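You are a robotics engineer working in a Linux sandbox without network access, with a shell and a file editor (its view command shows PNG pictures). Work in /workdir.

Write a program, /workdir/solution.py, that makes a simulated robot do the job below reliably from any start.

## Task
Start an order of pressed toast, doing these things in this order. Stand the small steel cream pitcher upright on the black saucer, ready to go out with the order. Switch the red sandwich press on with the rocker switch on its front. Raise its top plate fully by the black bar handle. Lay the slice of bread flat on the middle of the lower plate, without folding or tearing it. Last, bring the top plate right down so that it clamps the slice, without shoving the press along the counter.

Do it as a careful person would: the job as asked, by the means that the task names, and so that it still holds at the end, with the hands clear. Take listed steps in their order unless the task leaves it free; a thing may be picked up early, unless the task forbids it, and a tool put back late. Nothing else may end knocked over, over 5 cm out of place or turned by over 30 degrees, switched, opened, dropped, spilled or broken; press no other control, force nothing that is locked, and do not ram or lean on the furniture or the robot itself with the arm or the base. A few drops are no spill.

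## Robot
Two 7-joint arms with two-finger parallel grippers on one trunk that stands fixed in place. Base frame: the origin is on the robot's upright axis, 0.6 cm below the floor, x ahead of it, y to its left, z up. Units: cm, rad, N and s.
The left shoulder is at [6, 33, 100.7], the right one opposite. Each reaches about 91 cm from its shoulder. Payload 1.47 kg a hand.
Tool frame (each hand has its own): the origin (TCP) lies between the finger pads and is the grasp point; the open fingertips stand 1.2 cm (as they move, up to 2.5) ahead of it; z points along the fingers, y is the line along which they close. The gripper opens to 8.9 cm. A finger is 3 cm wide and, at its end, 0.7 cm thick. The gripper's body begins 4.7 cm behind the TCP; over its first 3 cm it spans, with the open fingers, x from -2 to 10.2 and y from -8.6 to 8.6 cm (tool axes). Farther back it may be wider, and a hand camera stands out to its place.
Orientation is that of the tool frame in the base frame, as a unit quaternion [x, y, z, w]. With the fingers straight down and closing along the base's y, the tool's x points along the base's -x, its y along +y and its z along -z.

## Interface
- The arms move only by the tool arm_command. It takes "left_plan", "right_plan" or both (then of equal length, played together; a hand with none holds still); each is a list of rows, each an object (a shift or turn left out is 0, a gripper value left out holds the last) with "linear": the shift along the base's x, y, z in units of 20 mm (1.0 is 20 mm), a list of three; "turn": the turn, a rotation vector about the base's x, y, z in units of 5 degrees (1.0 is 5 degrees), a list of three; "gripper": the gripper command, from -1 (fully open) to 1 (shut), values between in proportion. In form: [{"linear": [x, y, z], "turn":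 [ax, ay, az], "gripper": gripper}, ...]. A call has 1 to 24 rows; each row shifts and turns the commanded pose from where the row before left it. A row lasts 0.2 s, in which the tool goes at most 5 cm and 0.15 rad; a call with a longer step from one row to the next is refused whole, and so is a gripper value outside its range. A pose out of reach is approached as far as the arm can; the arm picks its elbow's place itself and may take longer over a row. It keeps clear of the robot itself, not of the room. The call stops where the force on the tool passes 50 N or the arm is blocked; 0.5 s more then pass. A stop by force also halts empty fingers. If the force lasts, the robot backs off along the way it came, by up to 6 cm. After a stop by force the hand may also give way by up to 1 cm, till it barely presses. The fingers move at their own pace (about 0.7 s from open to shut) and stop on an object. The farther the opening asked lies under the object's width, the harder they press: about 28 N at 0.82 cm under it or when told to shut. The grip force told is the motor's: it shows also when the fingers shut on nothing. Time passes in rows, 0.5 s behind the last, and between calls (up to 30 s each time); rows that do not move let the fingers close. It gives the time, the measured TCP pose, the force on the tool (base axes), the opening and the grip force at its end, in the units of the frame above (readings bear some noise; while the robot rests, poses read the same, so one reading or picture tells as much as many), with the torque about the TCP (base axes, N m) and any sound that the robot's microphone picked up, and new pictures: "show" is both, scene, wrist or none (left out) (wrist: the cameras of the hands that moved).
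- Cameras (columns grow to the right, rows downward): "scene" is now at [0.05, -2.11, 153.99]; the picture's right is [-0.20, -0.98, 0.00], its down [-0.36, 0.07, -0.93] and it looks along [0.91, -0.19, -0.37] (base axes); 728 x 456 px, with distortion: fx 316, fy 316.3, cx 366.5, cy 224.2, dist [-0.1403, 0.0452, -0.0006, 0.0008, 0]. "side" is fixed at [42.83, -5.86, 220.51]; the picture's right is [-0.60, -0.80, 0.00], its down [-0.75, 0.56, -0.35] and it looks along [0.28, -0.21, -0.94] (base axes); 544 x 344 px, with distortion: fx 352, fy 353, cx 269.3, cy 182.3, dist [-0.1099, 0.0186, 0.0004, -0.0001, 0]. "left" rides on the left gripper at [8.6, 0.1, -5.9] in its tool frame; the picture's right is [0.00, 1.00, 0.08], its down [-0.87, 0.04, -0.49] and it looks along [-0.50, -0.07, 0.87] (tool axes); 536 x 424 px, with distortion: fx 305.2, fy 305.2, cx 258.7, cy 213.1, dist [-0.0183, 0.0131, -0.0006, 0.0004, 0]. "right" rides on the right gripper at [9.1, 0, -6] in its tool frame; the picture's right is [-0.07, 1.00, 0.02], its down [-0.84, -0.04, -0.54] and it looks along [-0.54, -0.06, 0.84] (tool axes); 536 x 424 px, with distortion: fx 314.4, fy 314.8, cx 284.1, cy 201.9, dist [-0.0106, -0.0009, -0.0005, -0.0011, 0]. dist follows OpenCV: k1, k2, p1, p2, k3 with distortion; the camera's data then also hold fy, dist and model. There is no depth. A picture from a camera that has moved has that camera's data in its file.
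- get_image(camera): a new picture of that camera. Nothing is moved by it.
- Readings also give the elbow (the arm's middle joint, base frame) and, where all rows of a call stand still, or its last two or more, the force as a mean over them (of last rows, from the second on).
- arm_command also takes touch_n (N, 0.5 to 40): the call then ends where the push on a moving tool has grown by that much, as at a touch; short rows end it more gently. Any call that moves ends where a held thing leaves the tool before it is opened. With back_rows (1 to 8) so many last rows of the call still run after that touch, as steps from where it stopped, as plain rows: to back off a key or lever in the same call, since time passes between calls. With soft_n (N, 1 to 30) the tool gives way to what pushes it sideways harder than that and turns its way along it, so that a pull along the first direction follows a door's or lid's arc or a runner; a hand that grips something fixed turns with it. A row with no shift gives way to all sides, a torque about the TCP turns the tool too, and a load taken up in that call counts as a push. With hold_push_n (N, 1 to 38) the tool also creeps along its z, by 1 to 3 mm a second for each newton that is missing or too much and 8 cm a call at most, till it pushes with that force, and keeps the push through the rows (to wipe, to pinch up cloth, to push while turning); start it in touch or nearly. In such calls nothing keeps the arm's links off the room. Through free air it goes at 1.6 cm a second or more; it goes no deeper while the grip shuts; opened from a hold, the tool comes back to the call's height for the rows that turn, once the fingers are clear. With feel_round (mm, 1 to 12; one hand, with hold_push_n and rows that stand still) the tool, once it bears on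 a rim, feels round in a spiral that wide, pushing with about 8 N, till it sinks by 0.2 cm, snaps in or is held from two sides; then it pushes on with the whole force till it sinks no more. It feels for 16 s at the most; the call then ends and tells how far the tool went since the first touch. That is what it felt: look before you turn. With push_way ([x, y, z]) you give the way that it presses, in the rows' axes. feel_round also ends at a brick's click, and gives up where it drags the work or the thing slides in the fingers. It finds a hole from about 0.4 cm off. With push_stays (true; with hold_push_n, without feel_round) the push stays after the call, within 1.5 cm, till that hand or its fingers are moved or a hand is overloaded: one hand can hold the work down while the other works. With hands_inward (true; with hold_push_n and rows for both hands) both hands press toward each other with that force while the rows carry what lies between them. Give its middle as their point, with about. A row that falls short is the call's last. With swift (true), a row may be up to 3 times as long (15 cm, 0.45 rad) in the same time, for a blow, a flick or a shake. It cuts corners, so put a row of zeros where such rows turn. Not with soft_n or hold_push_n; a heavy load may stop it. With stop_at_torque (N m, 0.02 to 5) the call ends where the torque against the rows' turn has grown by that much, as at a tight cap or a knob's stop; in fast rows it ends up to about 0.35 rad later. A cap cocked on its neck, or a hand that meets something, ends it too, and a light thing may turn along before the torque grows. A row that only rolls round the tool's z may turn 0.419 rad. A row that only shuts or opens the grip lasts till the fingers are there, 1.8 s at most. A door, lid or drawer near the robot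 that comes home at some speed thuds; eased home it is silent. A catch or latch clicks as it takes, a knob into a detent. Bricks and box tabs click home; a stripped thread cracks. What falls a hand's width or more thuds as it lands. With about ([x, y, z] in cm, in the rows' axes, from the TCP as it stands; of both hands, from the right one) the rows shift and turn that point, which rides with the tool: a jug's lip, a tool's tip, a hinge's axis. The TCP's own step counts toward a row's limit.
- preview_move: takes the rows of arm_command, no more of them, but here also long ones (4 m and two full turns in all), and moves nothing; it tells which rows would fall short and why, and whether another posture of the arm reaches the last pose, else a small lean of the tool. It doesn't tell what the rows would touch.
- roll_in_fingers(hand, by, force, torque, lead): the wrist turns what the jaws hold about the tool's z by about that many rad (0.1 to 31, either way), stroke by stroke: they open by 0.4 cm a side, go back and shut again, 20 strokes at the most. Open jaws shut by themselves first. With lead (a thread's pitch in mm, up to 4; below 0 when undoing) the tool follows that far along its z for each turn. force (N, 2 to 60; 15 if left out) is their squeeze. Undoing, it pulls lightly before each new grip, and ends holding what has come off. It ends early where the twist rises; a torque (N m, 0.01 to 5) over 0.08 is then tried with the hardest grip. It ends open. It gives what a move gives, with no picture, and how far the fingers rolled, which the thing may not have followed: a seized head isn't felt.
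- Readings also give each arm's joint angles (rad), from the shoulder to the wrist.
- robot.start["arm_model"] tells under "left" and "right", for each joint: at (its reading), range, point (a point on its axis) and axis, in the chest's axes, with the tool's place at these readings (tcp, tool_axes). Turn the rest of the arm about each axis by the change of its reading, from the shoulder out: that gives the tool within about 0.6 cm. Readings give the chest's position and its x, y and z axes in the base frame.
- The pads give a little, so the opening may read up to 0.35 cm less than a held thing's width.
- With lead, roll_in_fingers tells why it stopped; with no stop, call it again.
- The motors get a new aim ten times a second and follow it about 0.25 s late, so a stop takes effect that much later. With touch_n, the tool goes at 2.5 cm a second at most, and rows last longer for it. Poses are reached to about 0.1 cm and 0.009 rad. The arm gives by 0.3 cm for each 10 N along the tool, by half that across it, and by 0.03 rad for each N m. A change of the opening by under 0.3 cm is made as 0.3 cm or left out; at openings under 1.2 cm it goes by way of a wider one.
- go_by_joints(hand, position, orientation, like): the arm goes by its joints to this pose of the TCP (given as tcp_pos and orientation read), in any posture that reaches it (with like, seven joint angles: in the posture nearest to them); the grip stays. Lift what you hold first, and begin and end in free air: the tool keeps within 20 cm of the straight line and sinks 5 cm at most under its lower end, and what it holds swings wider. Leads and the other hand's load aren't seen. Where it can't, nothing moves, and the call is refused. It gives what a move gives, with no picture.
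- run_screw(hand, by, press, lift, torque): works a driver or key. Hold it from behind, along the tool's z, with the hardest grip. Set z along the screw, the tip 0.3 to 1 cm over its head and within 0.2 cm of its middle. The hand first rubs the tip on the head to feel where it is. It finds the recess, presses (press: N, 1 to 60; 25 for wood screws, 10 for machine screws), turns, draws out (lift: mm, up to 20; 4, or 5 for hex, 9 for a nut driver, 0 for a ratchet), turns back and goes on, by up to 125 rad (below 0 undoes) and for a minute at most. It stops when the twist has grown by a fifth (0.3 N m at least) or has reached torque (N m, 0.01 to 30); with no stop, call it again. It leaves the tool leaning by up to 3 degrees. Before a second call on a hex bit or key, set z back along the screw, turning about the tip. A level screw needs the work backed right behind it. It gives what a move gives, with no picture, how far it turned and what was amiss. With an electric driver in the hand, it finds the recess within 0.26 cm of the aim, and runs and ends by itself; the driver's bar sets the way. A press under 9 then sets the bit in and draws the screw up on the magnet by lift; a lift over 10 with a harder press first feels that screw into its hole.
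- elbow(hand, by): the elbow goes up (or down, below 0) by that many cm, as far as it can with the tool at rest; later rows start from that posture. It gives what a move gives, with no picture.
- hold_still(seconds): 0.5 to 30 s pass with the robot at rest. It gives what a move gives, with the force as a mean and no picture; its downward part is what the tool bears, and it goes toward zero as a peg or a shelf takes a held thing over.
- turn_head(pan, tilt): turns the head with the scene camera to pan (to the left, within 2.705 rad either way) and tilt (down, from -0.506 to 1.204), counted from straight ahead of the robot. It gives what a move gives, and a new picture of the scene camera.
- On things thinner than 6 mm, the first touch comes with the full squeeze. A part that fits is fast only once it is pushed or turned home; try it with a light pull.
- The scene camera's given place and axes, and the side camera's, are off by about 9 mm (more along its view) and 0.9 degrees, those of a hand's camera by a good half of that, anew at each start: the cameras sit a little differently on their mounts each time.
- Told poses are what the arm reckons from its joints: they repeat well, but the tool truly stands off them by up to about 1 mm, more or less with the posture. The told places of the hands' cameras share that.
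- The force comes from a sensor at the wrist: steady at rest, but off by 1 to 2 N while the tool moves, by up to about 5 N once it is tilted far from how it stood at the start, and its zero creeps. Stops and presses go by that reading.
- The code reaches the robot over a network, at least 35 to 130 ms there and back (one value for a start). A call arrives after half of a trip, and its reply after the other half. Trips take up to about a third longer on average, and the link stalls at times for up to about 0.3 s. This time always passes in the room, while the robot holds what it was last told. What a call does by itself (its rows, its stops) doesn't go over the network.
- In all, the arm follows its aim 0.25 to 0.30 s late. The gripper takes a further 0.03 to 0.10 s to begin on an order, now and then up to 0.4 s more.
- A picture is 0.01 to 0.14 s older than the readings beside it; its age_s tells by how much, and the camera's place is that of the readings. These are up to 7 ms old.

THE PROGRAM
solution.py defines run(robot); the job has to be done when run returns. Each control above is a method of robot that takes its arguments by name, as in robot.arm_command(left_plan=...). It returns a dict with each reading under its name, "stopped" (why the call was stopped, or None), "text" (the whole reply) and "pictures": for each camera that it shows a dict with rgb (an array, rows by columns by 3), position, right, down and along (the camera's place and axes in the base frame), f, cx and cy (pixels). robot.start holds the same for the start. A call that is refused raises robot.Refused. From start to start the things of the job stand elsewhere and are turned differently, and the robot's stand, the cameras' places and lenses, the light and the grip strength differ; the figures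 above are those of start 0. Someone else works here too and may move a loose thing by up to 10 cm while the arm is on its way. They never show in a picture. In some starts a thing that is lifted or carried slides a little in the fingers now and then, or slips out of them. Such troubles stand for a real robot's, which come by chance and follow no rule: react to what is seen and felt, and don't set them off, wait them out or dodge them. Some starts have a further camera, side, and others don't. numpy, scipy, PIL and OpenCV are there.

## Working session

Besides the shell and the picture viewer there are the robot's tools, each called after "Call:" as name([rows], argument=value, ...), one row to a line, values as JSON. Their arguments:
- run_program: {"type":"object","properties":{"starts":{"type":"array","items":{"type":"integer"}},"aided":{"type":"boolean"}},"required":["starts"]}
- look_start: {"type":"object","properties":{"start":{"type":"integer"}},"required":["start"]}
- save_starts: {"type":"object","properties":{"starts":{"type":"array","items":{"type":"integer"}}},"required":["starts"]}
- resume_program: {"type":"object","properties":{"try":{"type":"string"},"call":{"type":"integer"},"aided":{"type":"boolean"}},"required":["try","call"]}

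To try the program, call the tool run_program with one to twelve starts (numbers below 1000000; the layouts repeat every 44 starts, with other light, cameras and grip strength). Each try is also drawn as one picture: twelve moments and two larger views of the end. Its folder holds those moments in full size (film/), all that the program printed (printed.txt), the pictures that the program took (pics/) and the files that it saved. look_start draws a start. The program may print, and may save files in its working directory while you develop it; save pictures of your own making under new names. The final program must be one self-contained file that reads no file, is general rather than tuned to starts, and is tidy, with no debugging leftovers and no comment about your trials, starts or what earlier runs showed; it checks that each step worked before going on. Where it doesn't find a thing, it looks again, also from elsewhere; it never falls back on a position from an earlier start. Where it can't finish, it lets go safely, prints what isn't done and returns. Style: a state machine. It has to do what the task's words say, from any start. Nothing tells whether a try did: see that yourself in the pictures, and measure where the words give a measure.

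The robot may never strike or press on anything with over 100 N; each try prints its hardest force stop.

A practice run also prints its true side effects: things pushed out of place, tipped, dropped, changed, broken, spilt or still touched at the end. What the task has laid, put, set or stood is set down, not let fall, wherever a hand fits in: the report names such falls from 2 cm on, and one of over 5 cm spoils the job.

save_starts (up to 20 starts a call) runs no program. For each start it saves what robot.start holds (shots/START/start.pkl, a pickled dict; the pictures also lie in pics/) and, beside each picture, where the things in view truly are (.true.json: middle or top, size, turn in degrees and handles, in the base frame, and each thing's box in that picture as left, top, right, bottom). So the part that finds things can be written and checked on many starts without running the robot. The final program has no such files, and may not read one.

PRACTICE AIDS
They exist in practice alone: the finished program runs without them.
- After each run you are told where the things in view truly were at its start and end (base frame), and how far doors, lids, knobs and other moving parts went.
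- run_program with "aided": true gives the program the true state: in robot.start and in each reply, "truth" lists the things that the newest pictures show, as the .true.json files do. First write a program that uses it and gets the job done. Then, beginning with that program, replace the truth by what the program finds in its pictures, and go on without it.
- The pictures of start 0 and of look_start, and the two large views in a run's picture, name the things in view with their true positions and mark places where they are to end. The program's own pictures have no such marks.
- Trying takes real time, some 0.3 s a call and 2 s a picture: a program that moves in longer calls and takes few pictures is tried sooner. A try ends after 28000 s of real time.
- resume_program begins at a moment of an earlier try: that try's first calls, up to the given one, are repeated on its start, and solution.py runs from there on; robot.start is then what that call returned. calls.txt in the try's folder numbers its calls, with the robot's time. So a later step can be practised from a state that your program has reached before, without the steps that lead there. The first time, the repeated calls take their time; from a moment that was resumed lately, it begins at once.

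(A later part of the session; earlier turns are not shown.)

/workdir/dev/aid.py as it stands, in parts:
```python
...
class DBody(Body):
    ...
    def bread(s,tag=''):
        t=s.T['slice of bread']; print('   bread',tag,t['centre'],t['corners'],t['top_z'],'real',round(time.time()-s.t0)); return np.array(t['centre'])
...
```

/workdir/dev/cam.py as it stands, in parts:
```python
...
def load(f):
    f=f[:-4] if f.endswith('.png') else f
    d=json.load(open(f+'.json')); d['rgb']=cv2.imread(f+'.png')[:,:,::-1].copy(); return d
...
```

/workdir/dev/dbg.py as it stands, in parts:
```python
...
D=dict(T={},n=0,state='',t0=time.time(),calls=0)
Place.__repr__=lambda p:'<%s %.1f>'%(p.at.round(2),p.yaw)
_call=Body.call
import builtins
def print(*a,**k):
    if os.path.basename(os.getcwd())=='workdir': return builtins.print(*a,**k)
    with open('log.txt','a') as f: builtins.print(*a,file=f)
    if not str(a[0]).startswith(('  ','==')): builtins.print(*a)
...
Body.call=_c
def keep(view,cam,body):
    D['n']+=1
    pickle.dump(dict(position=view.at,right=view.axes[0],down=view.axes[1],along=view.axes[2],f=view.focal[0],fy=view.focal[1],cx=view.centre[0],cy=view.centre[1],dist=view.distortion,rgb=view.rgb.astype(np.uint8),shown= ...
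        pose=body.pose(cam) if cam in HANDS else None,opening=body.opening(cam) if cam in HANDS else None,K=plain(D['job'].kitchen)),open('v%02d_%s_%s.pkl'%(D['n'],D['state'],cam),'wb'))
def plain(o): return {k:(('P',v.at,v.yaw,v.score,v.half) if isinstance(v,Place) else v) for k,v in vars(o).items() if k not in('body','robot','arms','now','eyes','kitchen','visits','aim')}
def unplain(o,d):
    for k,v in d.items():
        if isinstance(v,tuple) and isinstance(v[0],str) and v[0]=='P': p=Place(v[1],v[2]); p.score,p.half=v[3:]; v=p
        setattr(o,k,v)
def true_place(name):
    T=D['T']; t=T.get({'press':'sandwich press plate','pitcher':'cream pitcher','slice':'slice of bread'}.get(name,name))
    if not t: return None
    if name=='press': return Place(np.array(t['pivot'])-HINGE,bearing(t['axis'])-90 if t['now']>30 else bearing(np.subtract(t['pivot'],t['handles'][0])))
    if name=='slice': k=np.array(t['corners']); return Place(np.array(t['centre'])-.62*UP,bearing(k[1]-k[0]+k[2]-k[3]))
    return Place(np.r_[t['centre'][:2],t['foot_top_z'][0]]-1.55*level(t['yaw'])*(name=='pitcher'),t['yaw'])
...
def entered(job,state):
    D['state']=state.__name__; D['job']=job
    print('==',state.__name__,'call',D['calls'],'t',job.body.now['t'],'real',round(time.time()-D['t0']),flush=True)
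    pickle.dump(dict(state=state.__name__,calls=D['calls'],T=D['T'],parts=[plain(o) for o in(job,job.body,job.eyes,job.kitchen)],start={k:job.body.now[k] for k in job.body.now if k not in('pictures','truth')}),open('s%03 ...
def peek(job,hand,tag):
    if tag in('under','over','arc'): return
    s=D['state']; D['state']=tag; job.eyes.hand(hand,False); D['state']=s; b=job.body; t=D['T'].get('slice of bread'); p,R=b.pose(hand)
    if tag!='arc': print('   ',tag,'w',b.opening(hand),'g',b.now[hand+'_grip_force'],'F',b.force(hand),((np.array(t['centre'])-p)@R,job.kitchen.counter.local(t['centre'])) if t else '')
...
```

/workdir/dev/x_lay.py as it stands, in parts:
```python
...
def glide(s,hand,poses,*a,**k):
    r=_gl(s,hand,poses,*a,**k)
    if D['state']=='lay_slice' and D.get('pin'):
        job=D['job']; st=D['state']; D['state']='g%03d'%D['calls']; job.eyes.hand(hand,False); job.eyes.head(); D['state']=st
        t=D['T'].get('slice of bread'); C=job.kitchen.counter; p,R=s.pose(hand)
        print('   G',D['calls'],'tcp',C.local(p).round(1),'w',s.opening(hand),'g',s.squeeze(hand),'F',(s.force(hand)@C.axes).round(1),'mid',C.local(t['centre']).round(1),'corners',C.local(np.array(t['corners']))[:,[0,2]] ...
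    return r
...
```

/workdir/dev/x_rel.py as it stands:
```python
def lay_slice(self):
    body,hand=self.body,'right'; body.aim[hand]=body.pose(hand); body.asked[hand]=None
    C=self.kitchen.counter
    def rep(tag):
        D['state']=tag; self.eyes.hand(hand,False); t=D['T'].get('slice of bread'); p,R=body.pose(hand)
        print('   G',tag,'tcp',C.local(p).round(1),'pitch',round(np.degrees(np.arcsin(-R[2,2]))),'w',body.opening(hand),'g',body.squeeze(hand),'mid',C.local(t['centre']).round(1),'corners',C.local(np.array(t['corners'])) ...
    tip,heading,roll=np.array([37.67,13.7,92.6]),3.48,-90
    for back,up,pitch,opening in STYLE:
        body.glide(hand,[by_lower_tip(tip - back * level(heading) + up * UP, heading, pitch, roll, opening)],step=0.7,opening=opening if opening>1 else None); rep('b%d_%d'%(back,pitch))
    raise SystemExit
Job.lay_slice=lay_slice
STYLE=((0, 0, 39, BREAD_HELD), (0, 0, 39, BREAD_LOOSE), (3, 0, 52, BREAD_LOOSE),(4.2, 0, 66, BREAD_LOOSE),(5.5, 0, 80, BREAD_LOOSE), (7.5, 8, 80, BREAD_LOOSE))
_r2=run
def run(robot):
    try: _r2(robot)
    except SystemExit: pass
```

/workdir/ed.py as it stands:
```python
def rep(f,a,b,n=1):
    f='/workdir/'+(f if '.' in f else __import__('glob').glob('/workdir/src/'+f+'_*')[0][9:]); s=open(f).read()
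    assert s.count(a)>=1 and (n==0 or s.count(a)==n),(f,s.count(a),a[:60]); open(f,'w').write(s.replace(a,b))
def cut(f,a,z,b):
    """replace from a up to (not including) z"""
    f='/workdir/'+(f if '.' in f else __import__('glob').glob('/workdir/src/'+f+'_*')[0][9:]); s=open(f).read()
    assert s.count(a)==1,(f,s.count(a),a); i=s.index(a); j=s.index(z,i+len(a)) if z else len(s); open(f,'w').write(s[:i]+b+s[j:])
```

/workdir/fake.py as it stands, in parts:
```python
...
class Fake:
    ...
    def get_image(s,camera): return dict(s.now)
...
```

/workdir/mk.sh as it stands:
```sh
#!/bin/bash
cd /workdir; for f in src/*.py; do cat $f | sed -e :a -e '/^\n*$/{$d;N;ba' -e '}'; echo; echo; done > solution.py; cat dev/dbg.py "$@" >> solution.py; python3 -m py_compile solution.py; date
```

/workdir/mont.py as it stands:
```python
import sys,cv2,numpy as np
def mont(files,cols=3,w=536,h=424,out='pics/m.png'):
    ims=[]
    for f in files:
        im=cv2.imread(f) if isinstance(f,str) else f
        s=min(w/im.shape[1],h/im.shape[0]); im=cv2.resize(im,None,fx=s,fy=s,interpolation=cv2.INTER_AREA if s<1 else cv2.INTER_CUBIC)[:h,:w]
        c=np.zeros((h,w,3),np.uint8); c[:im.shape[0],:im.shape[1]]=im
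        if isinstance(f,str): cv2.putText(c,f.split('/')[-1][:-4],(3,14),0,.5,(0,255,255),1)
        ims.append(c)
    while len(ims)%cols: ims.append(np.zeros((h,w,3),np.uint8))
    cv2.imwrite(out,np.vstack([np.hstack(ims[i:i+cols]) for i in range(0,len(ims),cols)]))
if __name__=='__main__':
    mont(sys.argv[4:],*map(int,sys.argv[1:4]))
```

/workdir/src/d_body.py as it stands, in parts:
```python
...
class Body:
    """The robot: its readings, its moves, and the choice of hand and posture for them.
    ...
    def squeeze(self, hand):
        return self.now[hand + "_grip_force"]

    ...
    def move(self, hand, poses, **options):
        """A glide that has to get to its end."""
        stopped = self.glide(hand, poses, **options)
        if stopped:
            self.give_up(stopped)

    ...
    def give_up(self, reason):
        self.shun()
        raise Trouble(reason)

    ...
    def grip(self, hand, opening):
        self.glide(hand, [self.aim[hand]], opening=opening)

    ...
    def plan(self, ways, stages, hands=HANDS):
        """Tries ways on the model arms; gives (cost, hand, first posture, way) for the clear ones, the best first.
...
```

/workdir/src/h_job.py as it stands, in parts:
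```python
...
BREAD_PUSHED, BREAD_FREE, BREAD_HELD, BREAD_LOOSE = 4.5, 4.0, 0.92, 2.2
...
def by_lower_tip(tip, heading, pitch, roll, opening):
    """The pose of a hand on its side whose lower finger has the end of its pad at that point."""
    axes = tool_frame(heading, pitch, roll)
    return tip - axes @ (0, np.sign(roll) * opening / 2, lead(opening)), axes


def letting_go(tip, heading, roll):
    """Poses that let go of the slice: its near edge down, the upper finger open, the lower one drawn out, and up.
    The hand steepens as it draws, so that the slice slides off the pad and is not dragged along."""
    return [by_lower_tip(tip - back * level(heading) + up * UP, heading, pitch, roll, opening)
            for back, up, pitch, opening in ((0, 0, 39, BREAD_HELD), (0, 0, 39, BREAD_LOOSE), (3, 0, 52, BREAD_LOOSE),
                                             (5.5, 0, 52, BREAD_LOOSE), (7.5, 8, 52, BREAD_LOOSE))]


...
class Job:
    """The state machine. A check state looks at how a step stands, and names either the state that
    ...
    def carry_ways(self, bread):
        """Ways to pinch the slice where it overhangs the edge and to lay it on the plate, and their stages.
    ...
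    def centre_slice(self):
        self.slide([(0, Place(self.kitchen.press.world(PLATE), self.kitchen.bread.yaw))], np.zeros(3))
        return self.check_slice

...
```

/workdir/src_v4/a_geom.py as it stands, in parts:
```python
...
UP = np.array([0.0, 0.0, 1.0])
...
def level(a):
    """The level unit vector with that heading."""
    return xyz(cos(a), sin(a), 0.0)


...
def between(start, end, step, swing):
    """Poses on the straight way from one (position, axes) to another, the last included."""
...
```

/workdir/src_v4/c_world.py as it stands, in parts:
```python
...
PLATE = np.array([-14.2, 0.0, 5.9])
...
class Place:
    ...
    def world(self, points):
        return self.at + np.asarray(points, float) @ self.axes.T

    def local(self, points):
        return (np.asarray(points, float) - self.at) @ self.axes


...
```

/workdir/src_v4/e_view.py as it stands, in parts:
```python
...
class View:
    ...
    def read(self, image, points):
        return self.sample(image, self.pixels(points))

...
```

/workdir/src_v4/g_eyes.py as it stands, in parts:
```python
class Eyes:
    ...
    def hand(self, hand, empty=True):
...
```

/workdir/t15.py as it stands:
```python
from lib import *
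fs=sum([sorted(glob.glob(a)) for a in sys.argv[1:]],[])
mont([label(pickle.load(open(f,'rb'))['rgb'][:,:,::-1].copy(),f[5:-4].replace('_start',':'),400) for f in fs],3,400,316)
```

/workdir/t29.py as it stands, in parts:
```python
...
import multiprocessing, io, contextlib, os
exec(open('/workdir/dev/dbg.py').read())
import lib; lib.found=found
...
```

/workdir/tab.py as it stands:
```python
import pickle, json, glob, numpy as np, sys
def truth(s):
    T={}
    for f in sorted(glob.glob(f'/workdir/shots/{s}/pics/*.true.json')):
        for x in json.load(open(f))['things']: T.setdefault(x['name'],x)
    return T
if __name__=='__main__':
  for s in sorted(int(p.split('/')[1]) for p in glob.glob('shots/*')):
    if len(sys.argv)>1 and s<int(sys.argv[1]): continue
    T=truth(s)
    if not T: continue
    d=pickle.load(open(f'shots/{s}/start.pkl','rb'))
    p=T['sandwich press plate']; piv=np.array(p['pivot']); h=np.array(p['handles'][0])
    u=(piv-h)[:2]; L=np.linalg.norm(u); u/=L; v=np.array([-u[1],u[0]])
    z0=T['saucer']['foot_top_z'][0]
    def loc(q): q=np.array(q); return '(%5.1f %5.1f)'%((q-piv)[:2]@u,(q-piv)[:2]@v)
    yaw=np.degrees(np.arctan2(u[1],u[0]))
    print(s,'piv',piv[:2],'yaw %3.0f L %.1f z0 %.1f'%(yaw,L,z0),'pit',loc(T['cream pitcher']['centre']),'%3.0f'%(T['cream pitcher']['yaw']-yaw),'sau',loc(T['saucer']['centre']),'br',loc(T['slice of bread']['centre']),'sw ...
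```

View /workdir/pics/m.png

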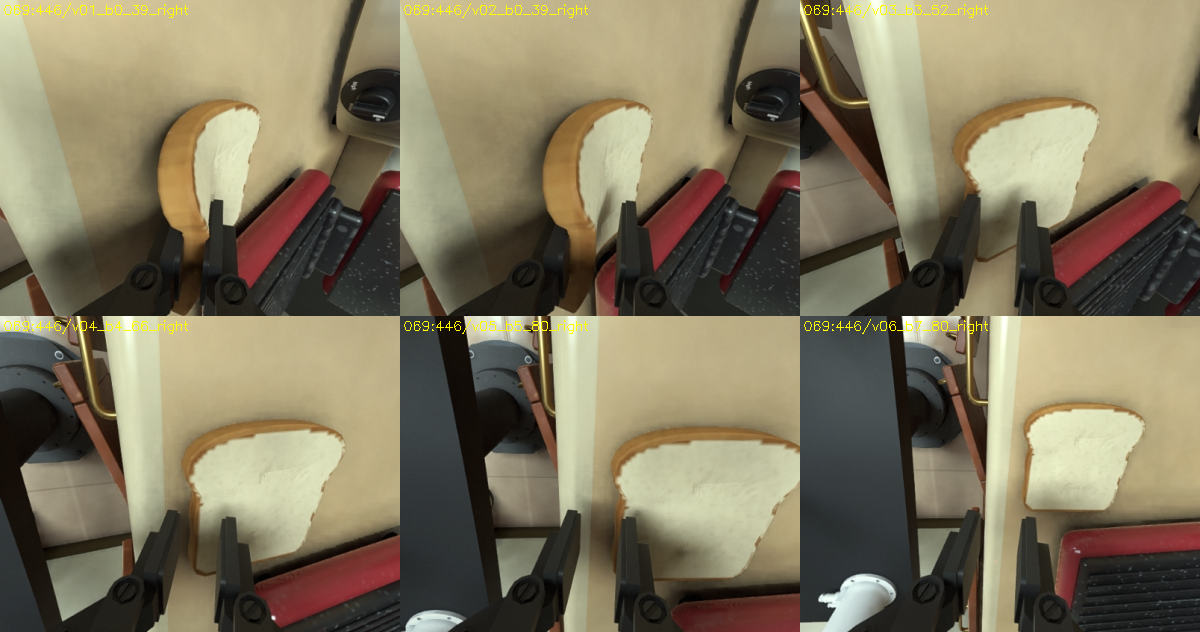

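```bash
cd /workdir; ls runs | tail -3; sed -n '/    def lay_slice/,/    def centre_slice/p' src/h_job.py; cat ed.py
```

```text
067_start446
068_start446
069_start446
    def lay_slice(self):
        """Scoops the overhang up till it lies flat on the lower finger and pinches it, pushes the slice back
        from the edge, lifts it till it hangs, lands its far edge on the plate and lowers the rest."""
        kitchen, body = self.kitchen, self.body
        hand, poses, on_counter = body.choose(*self.carry_ways(kitchen.bread))
        seen = self.find_bread(self.eyes.hand(hand), around(kitchen.bread, 4, 0.8))
        found('slice',seen) #DBG
        if seen.score < SLICE_SEEN or apart(seen, kitchen.bread) > 1.5:
            raise Trouble("the slice is not where it was")
        self.pinch(hand, poses[:5])
        for k, step in zip(range(5, 9), (1, 1, 2, 2)):
            stopped = body.glide(hand, [poses[k]], step=step, swing=0.07 * step)
            if k==6: peek(self,hand,'up') #DBG
            if stopped or body.squeeze(hand) < 0.3:
                self.put_slice_down(hand, poses[k - 1:4:-1] + letting_go(*on_counter))
                body.give_up(stopped or "the slice is not between the fingers")
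        self.put_slice_down(hand, poses[9:])
        kitchen.bread.at = kitchen.press.world(PLATE)
        return self.check_slice

    def pinch(self, hand, poses):
        """Takes the overhang between the fingers, a little tighter each time till it is held."""
        body, (above, before, under, scooped, shut) = self.body, poses
        try:
            body.move(hand, [before], step=1.5)
            body.glide(hand, [under], step=0.5, touch_n=4)
            body.move(hand, [(under[0] + 2 * UP, under[1]), scooped], step=0.6)
        except Trouble:
            body.glide(hand, [before, above], step=1)
            raise
        for opening in BREAD_HELD - np.array([0, 0.04, 0.1, 0.2]):
            body.glide(hand, [shut], opening=BREAD_LOOSE)
            body.grip(hand, opening)
            body.grip(hand, opening)
            peek(self,hand,'shut') #DBG
            if body.squeeze(hand) > 1.05:
                return

    def put_slice_down(self, hand, poses):
        body, (*down, opened, steep, out, away) = self.body, poses
        for pose in down:
            if body.glide(hand, [pose], step=0.8):
                body.glide(hand, [pose], step=0.8, touch_n=5)
        body.glide(hand, [opened], opening=BREAD_LOOSE)
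        body.glide(hand, [steep, out], step=0.6)
        body.glide(hand, [away], step=2)

    def centre_slice(self):
def rep(f,a,b,n=1):
    f='/workdir/'+(f if '.' in f else __import__('glob').glob('/workdir/src/'+f+'_*')[0][9:]); s=open(f).read()
    assert s.count(a)>=1 and (n==0 or s.count(a)==n),(f,s.count(a),a[:60]); open(f,'w').write(s.replace(a,b))
def cut(f,a,z,b):
    """replace from a up to (not including) z"""
    f='/workdir/'+(f if '.' in f else __import__('glob').glob('/workdir/src/'+f+'_*')[0][9:]); s=open(f).read()
    assert s.count(a)==1,(f,s.count(a),a); i=s.index(a); j=s.index(z,i+len(a)) if z else len(s); open(f,'w').write(s[:i]+b+s[j:])
```

```bash
cd /workdir; cat > solution.py <<'EOF'
def run(robot):
    s=robot.start
    print({k:s.get(k) for k in ('t','stopped','right_tcp_pos','right_opening','right_grip_force')})
    r = robot.get_image(camera="right")
    print([(x["centre"], x.get("corners")) for x in r["truth"] if "bread" in x["name"]])
EOF
```

```text
(no output)
```

Call:
resume_program(try="064_start446", call=182, aided=true)

```text
start 446: the program ran to its end; ended at 335 s after 1 calls; force stops 0; side effects: bread is still touched; bread doesn't lie flat; picture: runs/070_start446/film.png
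truly, at the start (base frame, cm): cream pitcher middle [57.0, 18.0, 95.2], turned 91.0 degrees; saucer middle [45.0, 35.7, 91.8], turned -95.0 degrees; sandwich press switch middle [42.3, -20.5, 93.7], turned to -7.0 degrees (shut -7.0, open 7.0); sandwich press plate middle [52.5, -8.4, 100.1], turned to -0.0 degrees (shut 0.0, open 100.0); slice of bread middle [39.3, 16.9, 91.4]; sugar pourer middle [29.1, -55.3, 140.9], turned -150.0 degrees; sugar pourer middle [20.2, -55.8, 140.9], turned -169.0 degrees; oat ring knob middle [64.8, -30.7, 117.2], turned to 0.0 degrees (shut 0.0, open 300.0); bowl middle [49.4, -38.1, 93.1], turned -138.0 degrees; sugar pourer middle [11.7, -56.5, 140.9], turned 149.0 degrees; berry bin lid middle [13.0, -64.3, 117.2], turned to -0.0 degrees (shut 0.0, open 85.0); corn flake knob middle [66.2, -50.7, 117.2], turned to 0.0 degrees (shut 0.0, open 300.0); soup kettle heat dial middle [61.7, 18.9, 95.9], turned to 210.0 degrees (shut 210.0, open 0.0); sugar pourer middle [2.6, -57.2, 140.9], turned 179.0 degrees; batter cup middle [43.9, 63.0, 96.2], turned -174.0 degrees; soup kettle lid middle [75.8, 29.2, 123.2], turned -54.0 degrees
truly, at the end (base frame, cm): cream pitcher middle [45.5, 37.2, 96.1], turned 83.0 degrees; saucer middle [45.0, 35.7, 91.8], turned -95.0 degrees; sandwich press switch middle [43.1, -19.7, 93.4], turned to 7.0 degrees (shut -7.0, open 7.0); sandwich press plate middle [71.0, -4.0, 111.3], turned to 100.0 degrees (shut 0.0, open 100.0); slice of bread middle [39.6, 14.0, 92.2]; second sandwich press plate top [53.2, -6.9, 96.5], turned -81.0 degrees; soup drawer middle [46.8, 23.1, 75.4], slid to 0.0 (shut 0.0, open 34.0); soup kettle heat dial middle [61.7, 18.9, 95.9], turned to 210.0 degrees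 (shut 210.0, open 0.0); sandwich press middle [54.9, -6.6, 94.1], turned -81.0 degrees; soup kettle middle [75.8, 29.2, 105.7], turned -54.0 degrees
truly, parts that move: sandwich press switch turns from -7 (shut) to 7 (open) degrees: -7 at the start, -7 to 7 on the way, 7 at the end; sandwich press plate turns from 0 (shut) to 100 (open) degrees: -0 at the start, -0 to 100 on the way, 100 at the end; oat ring knob turns from 0 (shut) to 300 (open) degrees: 0 at the start, 0 to 0 on the way, 0 at the end; berry bin lid turns from 0 (shut) to 85 (open) degrees: -0 at the start, -0 to -0 on the way, -0 at the end; corn flake knob turns from 0 (shut) to 300 (open) degrees: 0 at the start, 0 to 0 on the way, 0 at the end; soup kettle heat dial turns from 210 (shut) to 0 (open) degrees: 210 at the start, 210 to 210 on the way, 210 at the end; soup drawer slides from 0 (shut) to 340 (open) mm: 0 at the start, 0 to 0 on the way, 0 at the end
{'t': 334.9, 'stopped': None, 'right_tcp_pos': [35.98, 13.72, 94.54], 'right_opening': 0.87, 'right_grip_force': 1.1}
[([39.6, 14.0, 92.2], [[34.6, 18.3, 93.4], [35.6, 8.6, 93.1], [44.3, 9.3, 91.7], [43.9, 19.0, 91.7]])]
```

```bash
cd /workdir; sed -i 's/^STYLE=.*/STYLE=((5.5, 0, 52, BREAD_LOOSE),(5.5, 0, 60, BREAD_LOOSE),(5.5, 0, 67, BREAD_LOOSE),(5.5, 0, 74, BREAD_LOOSE),(5.5, 0, 82, BREAD_LOOSE), (7.5, 8, 82, BREAD_LOOSE))/; s/37.67,13.7,92.6/37.85,13.84,92.6/' dev/x_rel.py; ./mk.sh dev/x_rel.py
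```

```text
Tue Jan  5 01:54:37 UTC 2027
```

Call:
resume_program(try="064_start446", call=184, aided=true)

```text
start 446: the program ran to its end; ended at 348 s after 12 calls; force stops 0; side effects: none; picture: runs/071_start446/film.png
truly, at the start (base frame, cm): cream pitcher middle [57.0, 18.0, 95.2], turned 91.0 degrees; saucer middle [45.0, 35.7, 91.8], turned -95.0 degrees; sandwich press switch middle [42.3, -20.5, 93.7], turned to -7.0 degrees (shut -7.0, open 7.0); sandwich press plate middle [52.5, -8.4, 100.1], turned to -0.0 degrees (shut 0.0, open 100.0); slice of bread middle [39.3, 16.9, 91.4]; sugar pourer middle [29.1, -55.3, 140.9], turned -150.0 degrees; sugar pourer middle [20.2, -55.8, 140.9], turned -169.0 degrees; oat ring knob middle [64.8, -30.7, 117.2], turned to 0.0 degrees (shut 0.0, open 300.0); bowl middle [49.4, -38.1, 93.1], turned -138.0 degrees; sugar pourer middle [11.7, -56.5, 140.9], turned 149.0 degrees; berry bin lid middle [13.0, -64.3, 117.2], turned to -0.0 degrees (shut 0.0, open 85.0); corn flake knob middle [66.2, -50.7, 117.2], turned to 0.0 degrees (shut 0.0, open 300.0); soup kettle heat dial middle [61.7, 18.9, 95.9], turned to 210.0 degrees (shut 210.0, open 0.0); sugar pourer middle [2.6, -57.2, 140.9], turned 179.0 degrees; batter cup middle [43.9, 63.0, 96.2], turned -174.0 degrees; soup kettle lid middle [75.8, 29.2, 123.2], turned -54.0 degrees
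truly, at the end (base frame, cm): cream pitcher middle [45.5, 37.2, 96.1], turned 83.0 degrees; saucer middle [45.0, 35.7, 91.8], turned -95.0 degrees; sandwich press switch middle [43.1, -19.7, 93.4], turned to 7.0 degrees (shut -7.0, open 7.0); sandwich press plate middle [71.0, -4.0, 111.3], turned to 100.0 degrees (shut 0.0, open 100.0); slice of bread middle [37.0, 14.3, 91.4]; second sandwich press plate top [53.2, -6.9, 96.5], turned -81.0 degrees; soup kettle heat dial middle [61.7, 18.9, 95.9], turned to 210.0 degrees (shut 210.0, open 0.0); sandwich press middle [54.9, -6.6, 94.1], turned -81.0 degrees; soup drawer middle [46.8, 23.1, 75.4], slid to 0.0 (shut 0.0, open 34.0)
truly, parts that move: sandwich press switch turns from -7 (shut) to 7 (open) degrees: -7 at the start, -7 to 7 on the way, 7 at the end; sandwich press plate turns from 0 (shut) to 100 (open) degrees: -0 at the start, -0 to 100 on the way, 100 at the end; oat ring knob turns from 0 (shut) to 300 (open) degrees: 0 at the start, 0 to 0 on the way, 0 at the end; berry bin lid turns from 0 (shut) to 85 (open) degrees: -0 at the start, -0 to -0 on the way, -0 at the end; corn flake knob turns from 0 (shut) to 300 (open) degrees: 0 at the start, 0 to 0 on the way, 0 at the end; soup kettle heat dial turns from 210 (shut) to 0 (open) degrees: 210 at the start, 210 to 210 on the way, 210 at the end; soup drawer slides from 0 (shut) to 340 (open) mm: 0 at the start, 0 to 0 on the way, 0 at the end
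```

```bash
cd /workdir; sed 's/  */ /g' runs/071_start446/log.txt | cut -c1-200; python t15.py 'runs/071_start446/v*' >/dev/null
```

```text
== lay_slice call 158 t 338.4 real 50
 G b5_52 tcp [ 0.8 36.1 4.5] pitch 52 w 2.19 g 0.4 mid [ 6.1 36.6 0.9] corners [ 1. 1.2 2.3 1.2 11.1 1. 10.6 1. ]
 G b5_60 tcp [ 1.2 36. 4.6] pitch 60 w 2.19 g 0.4 mid [ 6.1 36.6 0.8] corners [ 0.9 1.2 2.3 1.1 11.1 1. 10.6 1. ]
 G b5_67 tcp [ 1.6 36. 4.6] pitch 67 w 2.19 g 0.0 mid [ 6.1 36.6 0.7] corners [ 0.9 0.7 2.2 1.1 11.1 0.3 10.6 0.3]
 G b5_74 tcp [ 1.9 36.1 4.6] pitch 74 w 2.19 g 0.0 mid [ 6.1 36.6 0.7] corners [ 0.9 0.7 2.2 1.1 11.1 0.3 10.6 0.3]
 G b5_82 tcp [ 2.2 36. 4.5] pitch 82 w 2.19 g 0.0 mid [ 6.1 36.6 0.7] corners [ 0.9 0.7 2.2 1.1 11.1 0.3 10.6 0.3]
 G b7_82 tcp [ 0.2 36. 12.6] pitch 82 w 2.19 g 0.1 mid [ 6.1 36.6 0.7] corners [ 0.9 0.7 2.2 1.1 11.1 0.3 10.6 0.3]
```

View /workdir/pics/m.png

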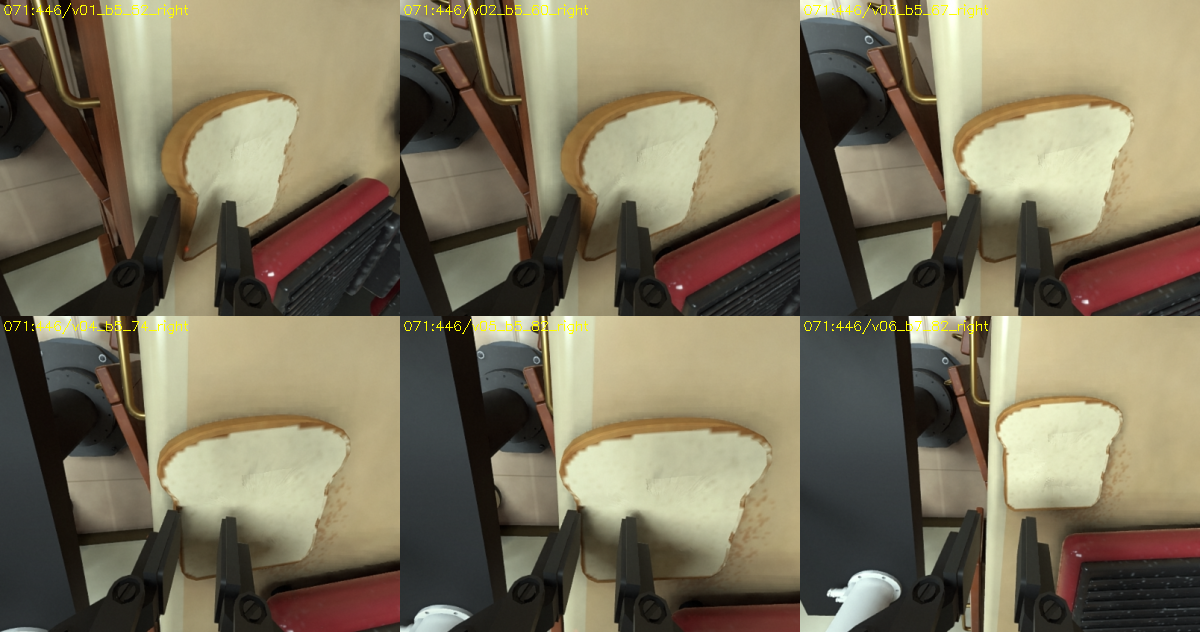

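```bash
cd /workdir; export OMP_NUM_THREADS=1 OPENBLAS_NUM_THREADS=1; cat > /tmp/e.py <<'EOF'
from ed import *
rep('h','''    The hand steepens as it draws, so that the slice slides off the pad and is not dragged along."""''','''    The hand steepens as it draws, so that the crust slides off the pad and is not dragged along or lifted."""''')
rep('h','(5.5, 0, 52, BREAD_LOOSE), (7.5, 8, 52, BREAD_LOOSE))]','(5.5, 0, 74, BREAD_LOOSE), (7.5, 8, 74, BREAD_LOOSE))]')
cut('h','        self.pinch(hand, poses[:5])','    def centre_slice(self):','''        self.scoop(hand, poses[:4])
        self.pinch(hand, poses[4])
        for _ in range(3):
            if self.lift_slice(hand, poses[5:9]):
                self.put_slice_down(hand, poses[9:])
                kitchen.bread.at = kitchen.press.world(PLATE)
                return self.check_slice
            if not self.pinch(hand, body.aim[hand]):
                break
        self.put_slice_down(hand, letting_go(*on_counter))
        body.give_up("the slice does not stay between the fingers")

    def scoop(self, hand, poses):
        body, (above, before, under, scooped) = self.body, poses
        try:
            body.move(hand, [before], step=1.5)
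            body.glide(hand, [under], step=0.5, touch_n=4)
            body.move(hand, [(under[0] + 2 * UP, under[1]), scooped], step=0.6)
        except Trouble:
            body.glide(hand, [before, above], step=1)
            raise

    def pinch(self, hand, pose):
        """Shuts on the slice in that pose, a little tighter each time, and tells whether it is held."""
        body = self.body
        for opening in BREAD_HELD - np.array([0, 0.04, 0.1, 0.2]):
            body.glide(hand, [pose], opening=BREAD_LOOSE)
            body.grip(hand, opening)
            body.grip(hand, opening)
            peek(self,hand,'shut') #DBG
            if body.squeeze(hand) > 1.05:
                return True
        return False

    def lift_slice(self, hand, poses):
        """Carries the slice through these poses, and tells whether the grip lasted. Where it did not,
        the hand goes back down, so that the counter bears the slice while it is pinched anew."""
        body = self.body
        for k, step in enumerate((1, 1, 2, 2)):
            stopped = body.glide(hand, [poses[k]], step=step, swing=0.07 * step)
            if k==1: peek(self,hand,'up') #DBG
            if stopped or body.squeeze(hand) < 0.3:
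                print("lay_slice:", stopped or "the slice is not felt between the fingers")
                self.ease_down(hand, poses[:k][::-1])
                return False
        return True

    def ease_down(self, hand, poses):
        for pose in poses:
            if self.body.glide(hand, [pose], step=0.8):
                self.body.glide(hand, [pose], step=0.8, touch_n=5)

    def put_slice_down(self, hand, poses):
        body, (*down, opened, steep, out, away) = self.body, poses
        self.ease_down(hand, down)
        body.glide(hand, [opened], opening=BREAD_LOOSE)
        body.glide(hand, [steep, out], step=0.6, swing=0.07)
        body.glide(hand, [away], step=2)

''')
EOF
PYTHONPATH=. python /tmp/e.py; cat > t45.py <<'EOF'
from lib import *
import re,types,builtins
exec(open('dev/dbg.py').read().split('def keep')[0].split('_call=Body.call')[0])
src=open('dev/dbg.py').read(); exec(src[src.index('def unplain'):src.index('def true_place')])
seen={}
for f in sorted(glob.glob('runs/0[456]*/log.txt')):
    m=re.search(r'== lay_slice call (\d+)',open(f).read())
    if m and glob.glob(f[:-7]+'s000.pkl'): seen[int(f.split('start')[1].split('/')[0])%44]=f[:-7]+'s%03d.pkl'%int(m[1])
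def lg(steep,end):
    return lambda tip,heading,roll:[by_lower_tip(tip - back * level(heading) + up * UP, heading, pitch, roll, opening) for back, up, pitch, opening in ((0, 0, 39, BREAD_HELD), (0, 0, 39, BREAD_LOOSE), (3, 0, 52, BREAD_LOOSE),(5.5, 0, steep, BREAD_LOOSE), (7.5, 8, end, BREAD_LOOSE))]
for L,f in sorted(seen.items())[int(sys.argv[1])::2]:
    R=pickle.load(open(f,'rb')); job=Job(types.SimpleNamespace(start=R['start']))
    for o,d in zip((job,job.body,job.eyes,job.kitchen),R['parts']): unplain(o,d)
    out=[]
    for st in((52,52),(74,74),(74,60)):
        letting_go=lg(*st)
        try: p=job.body.plan(*job.carry_ways(job.kitchen.bread)); out.append('%5.2f %-5s n%-3d'%(p[0][0],p[0][1],len(p)) if p else 'NONE')
        except Exception as e: out.append(repr(e)[:40])
    builtins.print(L,f[5:8],*out,sep=' | ',flush=True)
EOF
(python t45.py 0 > /tmp/a.txt & python t45.py 1 > /tmp/b.txt; wait); sort -n /tmp/a.txt /tmp/b.txt | grep "|"
```

```text
0 | 055 |  0.35 right n51  |  0.35 right n51  |  0.35 right n51 
1 | 061 |  0.75 right n161 |  0.75 right n161 |  0.75 right n161
2 | 055 |  0.89 right n218 |  0.89 right n218 |  0.89 right n218
3 | 065 |  0.89 right n119 |  0.89 right n119 |  0.89 right n119
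4 | 061 |  0.60 right n220 |  0.60 right n220 |  0.60 right n220
5 | 049 |  0.48 right n159 |  0.48 right n159 |  0.48 right n159
6 | 065 |  0.29 right n308 |  0.29 right n308 |  0.29 right n308
7 | 061 |  0.90 right n282 |  0.90 right n282 |  0.90 right n282
8 | 055 |  0.61 right n230 |  0.61 right n230 |  0.61 right n230
9 | 054 |  0.78 right n272 |  0.78 right n272 |  0.78 right n272
10 | 055 |  0.87 right n94  |  0.87 right n94  |  0.87 right n94 
11 | 054 |  0.62 right n216 |  0.62 right n216 |  0.62 right n216
12 | 049 |  0.14 right n194 |  0.14 right n194 |  0.14 right n194
13 | 060 |  0.92 left  n230 |  0.92 left  n230 |  0.92 left  n230
14 | 049 |  0.30 right n69  |  0.30 right n69  |  0.30 right n69 
15 | 054 |  0.87 right n209 |  0.87 right n209 |  0.87 right n209
16 | 054 |  0.59 right n148 |  0.59 right n148 |  0.59 right n148
17 | 061 |  1.58 left  n357 |  1.58 left  n357 |  1.58 left  n357
18 | 049 |  0.74 right n280 |  0.74 right n280 |  0.74 right n280
19 | 049 |  0.22 left  n131 |  0.22 left  n131 |  0.22 left  n131
20 | 060 |  1.94 right n79  |  1.94 right n79  |  1.94 right n79 
21 | 054 |  0.79 left  n307 |  0.79 left  n307 |  0.79 left  n307
22 | 054 |  0.80 right n183 |  0.80 right n183 |  0.80 right n183
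23 | 054 |  1.79 left  n269 |  1.79 left  n269 |  1.79 left  n269
24 | 061 |  0.68 right n231 |  0.68 right n231 |  0.68 right n231
25 | 055 |  0.73 right n89  |  0.73 right n89  |  0.73 right n89 
26 | 054 |  0.51 right n65  |  0.51 right n65  |  0.51 right n65 
27 | 065 |  0.70 right n176 |  0.70 right n176 |  0.70 right n176
28 | 055 |  1.09 right n170 |  1.09 right n170 |  1.09 right n170
29 | 054 |  0.75 right n243 |  0.75 right n243 |  0.75 right n243
30 | 055 |  1.08 left  n259 |  1.08 left  n259 |  1.08 left  n259
31 | 061 |  0.54 right n172 |  0.54 right n172 |  0.54 right n172
32 | 060 |  0.97 right n120 |  0.97 right n120 |  0.97 right n120
33 | 060 |  0.68 left  n134 |  0.68 left  n134 |  0.68 left  n134
```

```bash
cd /workdir; export OMP_NUM_THREADS=1 OPENBLAS_NUM_THREADS=1; sed -i 's/        letting_go=lg(\*st)/        __import__("lib").letting_go=lg(*st)/; s/((52,52),(74,74),(74,60))/((52,52),(74,74))/' t45.py; (python t45.py 0 > /tmp/a.txt & python t45.py 1 > /tmp/b.txt; wait); sort -n /tmp/a.txt /tmp/b.txt | grep "|" | sed 's/  */ /g' | paste - -
```

```text
0 | 055 | 0.35 right n50 | 0.35 right n51 	1 | 061 | 0.75 right n160 | 0.75 right n161
2 | 055 | 0.89 right n218 | 0.89 right n218	3 | 065 | 0.89 right n121 | 0.89 right n119
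4 | 061 | 0.60 right n225 | 0.60 right n220	5 | 049 | 0.48 right n160 | 0.48 right n159
6 | 065 | 0.29 right n201 | 0.29 right n308	7 | 061 | 0.90 right n263 | 0.90 right n282
8 | 055 | 0.61 right n234 | 0.61 right n230	9 | 054 | 0.78 right n282 | 0.78 right n272
10 | 055 | 0.78 right n98 | 0.87 right n94 	11 | 054 | 0.62 right n215 | 0.62 right n216
12 | 049 | 0.15 right n193 | 0.14 right n194	13 | 060 | 0.92 left n232 | 0.92 left n230
14 | 049 | 0.30 right n70 | 0.30 right n69 	15 | 054 | 0.76 right n221 | 0.87 right n209
16 | 054 | 0.59 right n140 | 0.59 right n148	17 | 061 | 1.58 left n327 | 1.58 left n357
18 | 049 | 0.74 right n296 | 0.74 right n280	19 | 049 | 0.22 left n131 | 0.22 left n131
20 | 060 | 1.94 right n76 | 1.94 right n79 	21 | 054 | 0.79 left n307 | 0.79 left n307
22 | 054 | 0.80 right n191 | 0.80 right n183	23 | 054 | 1.79 left n290 | 1.79 left n269
24 | 061 | 0.68 right n243 | 0.68 right n231	25 | 055 | 0.73 right n87 | 0.73 right n89 
26 | 054 | 0.51 right n65 | 0.51 right n65 	27 | 065 | 0.70 right n170 | 0.70 right n176
28 | 055 | 1.09 right n144 | 1.09 right n170	29 | 054 | 0.75 right n243 | 0.75 right n243
30 | 055 | 1.08 left n263 | 1.08 left n259	31 | 061 | 0.54 right n185 | 0.54 right n172
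32 | 060 | 0.97 right n119 | 0.97 right n120	33 | 060 | 0.68 left n134 | 0.68 left n134
```

```bash
cd /workdir; grep -n "^PLATE\|^BREAD_THICK" src/*.py; cat > dev/x_slack.py <<'EOF'
# practice only: loosens the fingers once half-way through one stage of the lift, to try the recovery
_li=Job.lift_slice
def lift_slice(self,hand,poses):
    body=self.body; C=self.kitchen.counter
    def rep(tag):
        s=D['state']; D['state']=tag; self.eyes.hand(hand,False); D['state']=s; t=D['T'].get('slice of bread'); p,R=body.pose(hand)
        print('   G',tag,'tcp',C.local(p).round(1),'w',body.opening(hand),'g',body.squeeze(hand),'inhand',((np.array(t['centre'])-p)@R).round(1),'mid',C.local(t['centre']).round(1))
    if D.get('slack'):
        rep('again'); return _li(self,hand,poses)
    D['slack']=True; K=int(abs(C.at[0]*100))%4; n=[0]; g=Body.glide
    def glide(s,hand,ps,*a,**k):
        n[0]+=1
        if n[0]-1!=K: return g(s,hand,ps,*a,**k)
        way=between(s.aim[hand],ps[0],k['step'],k['swing']); h=max(1,len(way)//2)
        g(s,hand,way[:h],**k); w=s.asked[hand]; g(s,hand,way[h-1:h+1],opening=1.3,**k); rep('slack%d'%K); s.grip(hand,w); s.asked[hand]=None
        return 'loosened in stage %d'%K
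    Body.glide=glide
    try: r=_li(self,hand,poses)
    finally: Body.glide=g
    rep('back'); return r
Job.lift_slice=lift_slice
EOF
./mk.sh dev/x_slack.py
```

```text
src/c_world.py:6:BREAD_THICKNESS = 1.25
src/c_world.py:17:PLATE = np.array([-14.2, 0.0, 5.9])
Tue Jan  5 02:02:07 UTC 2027
```

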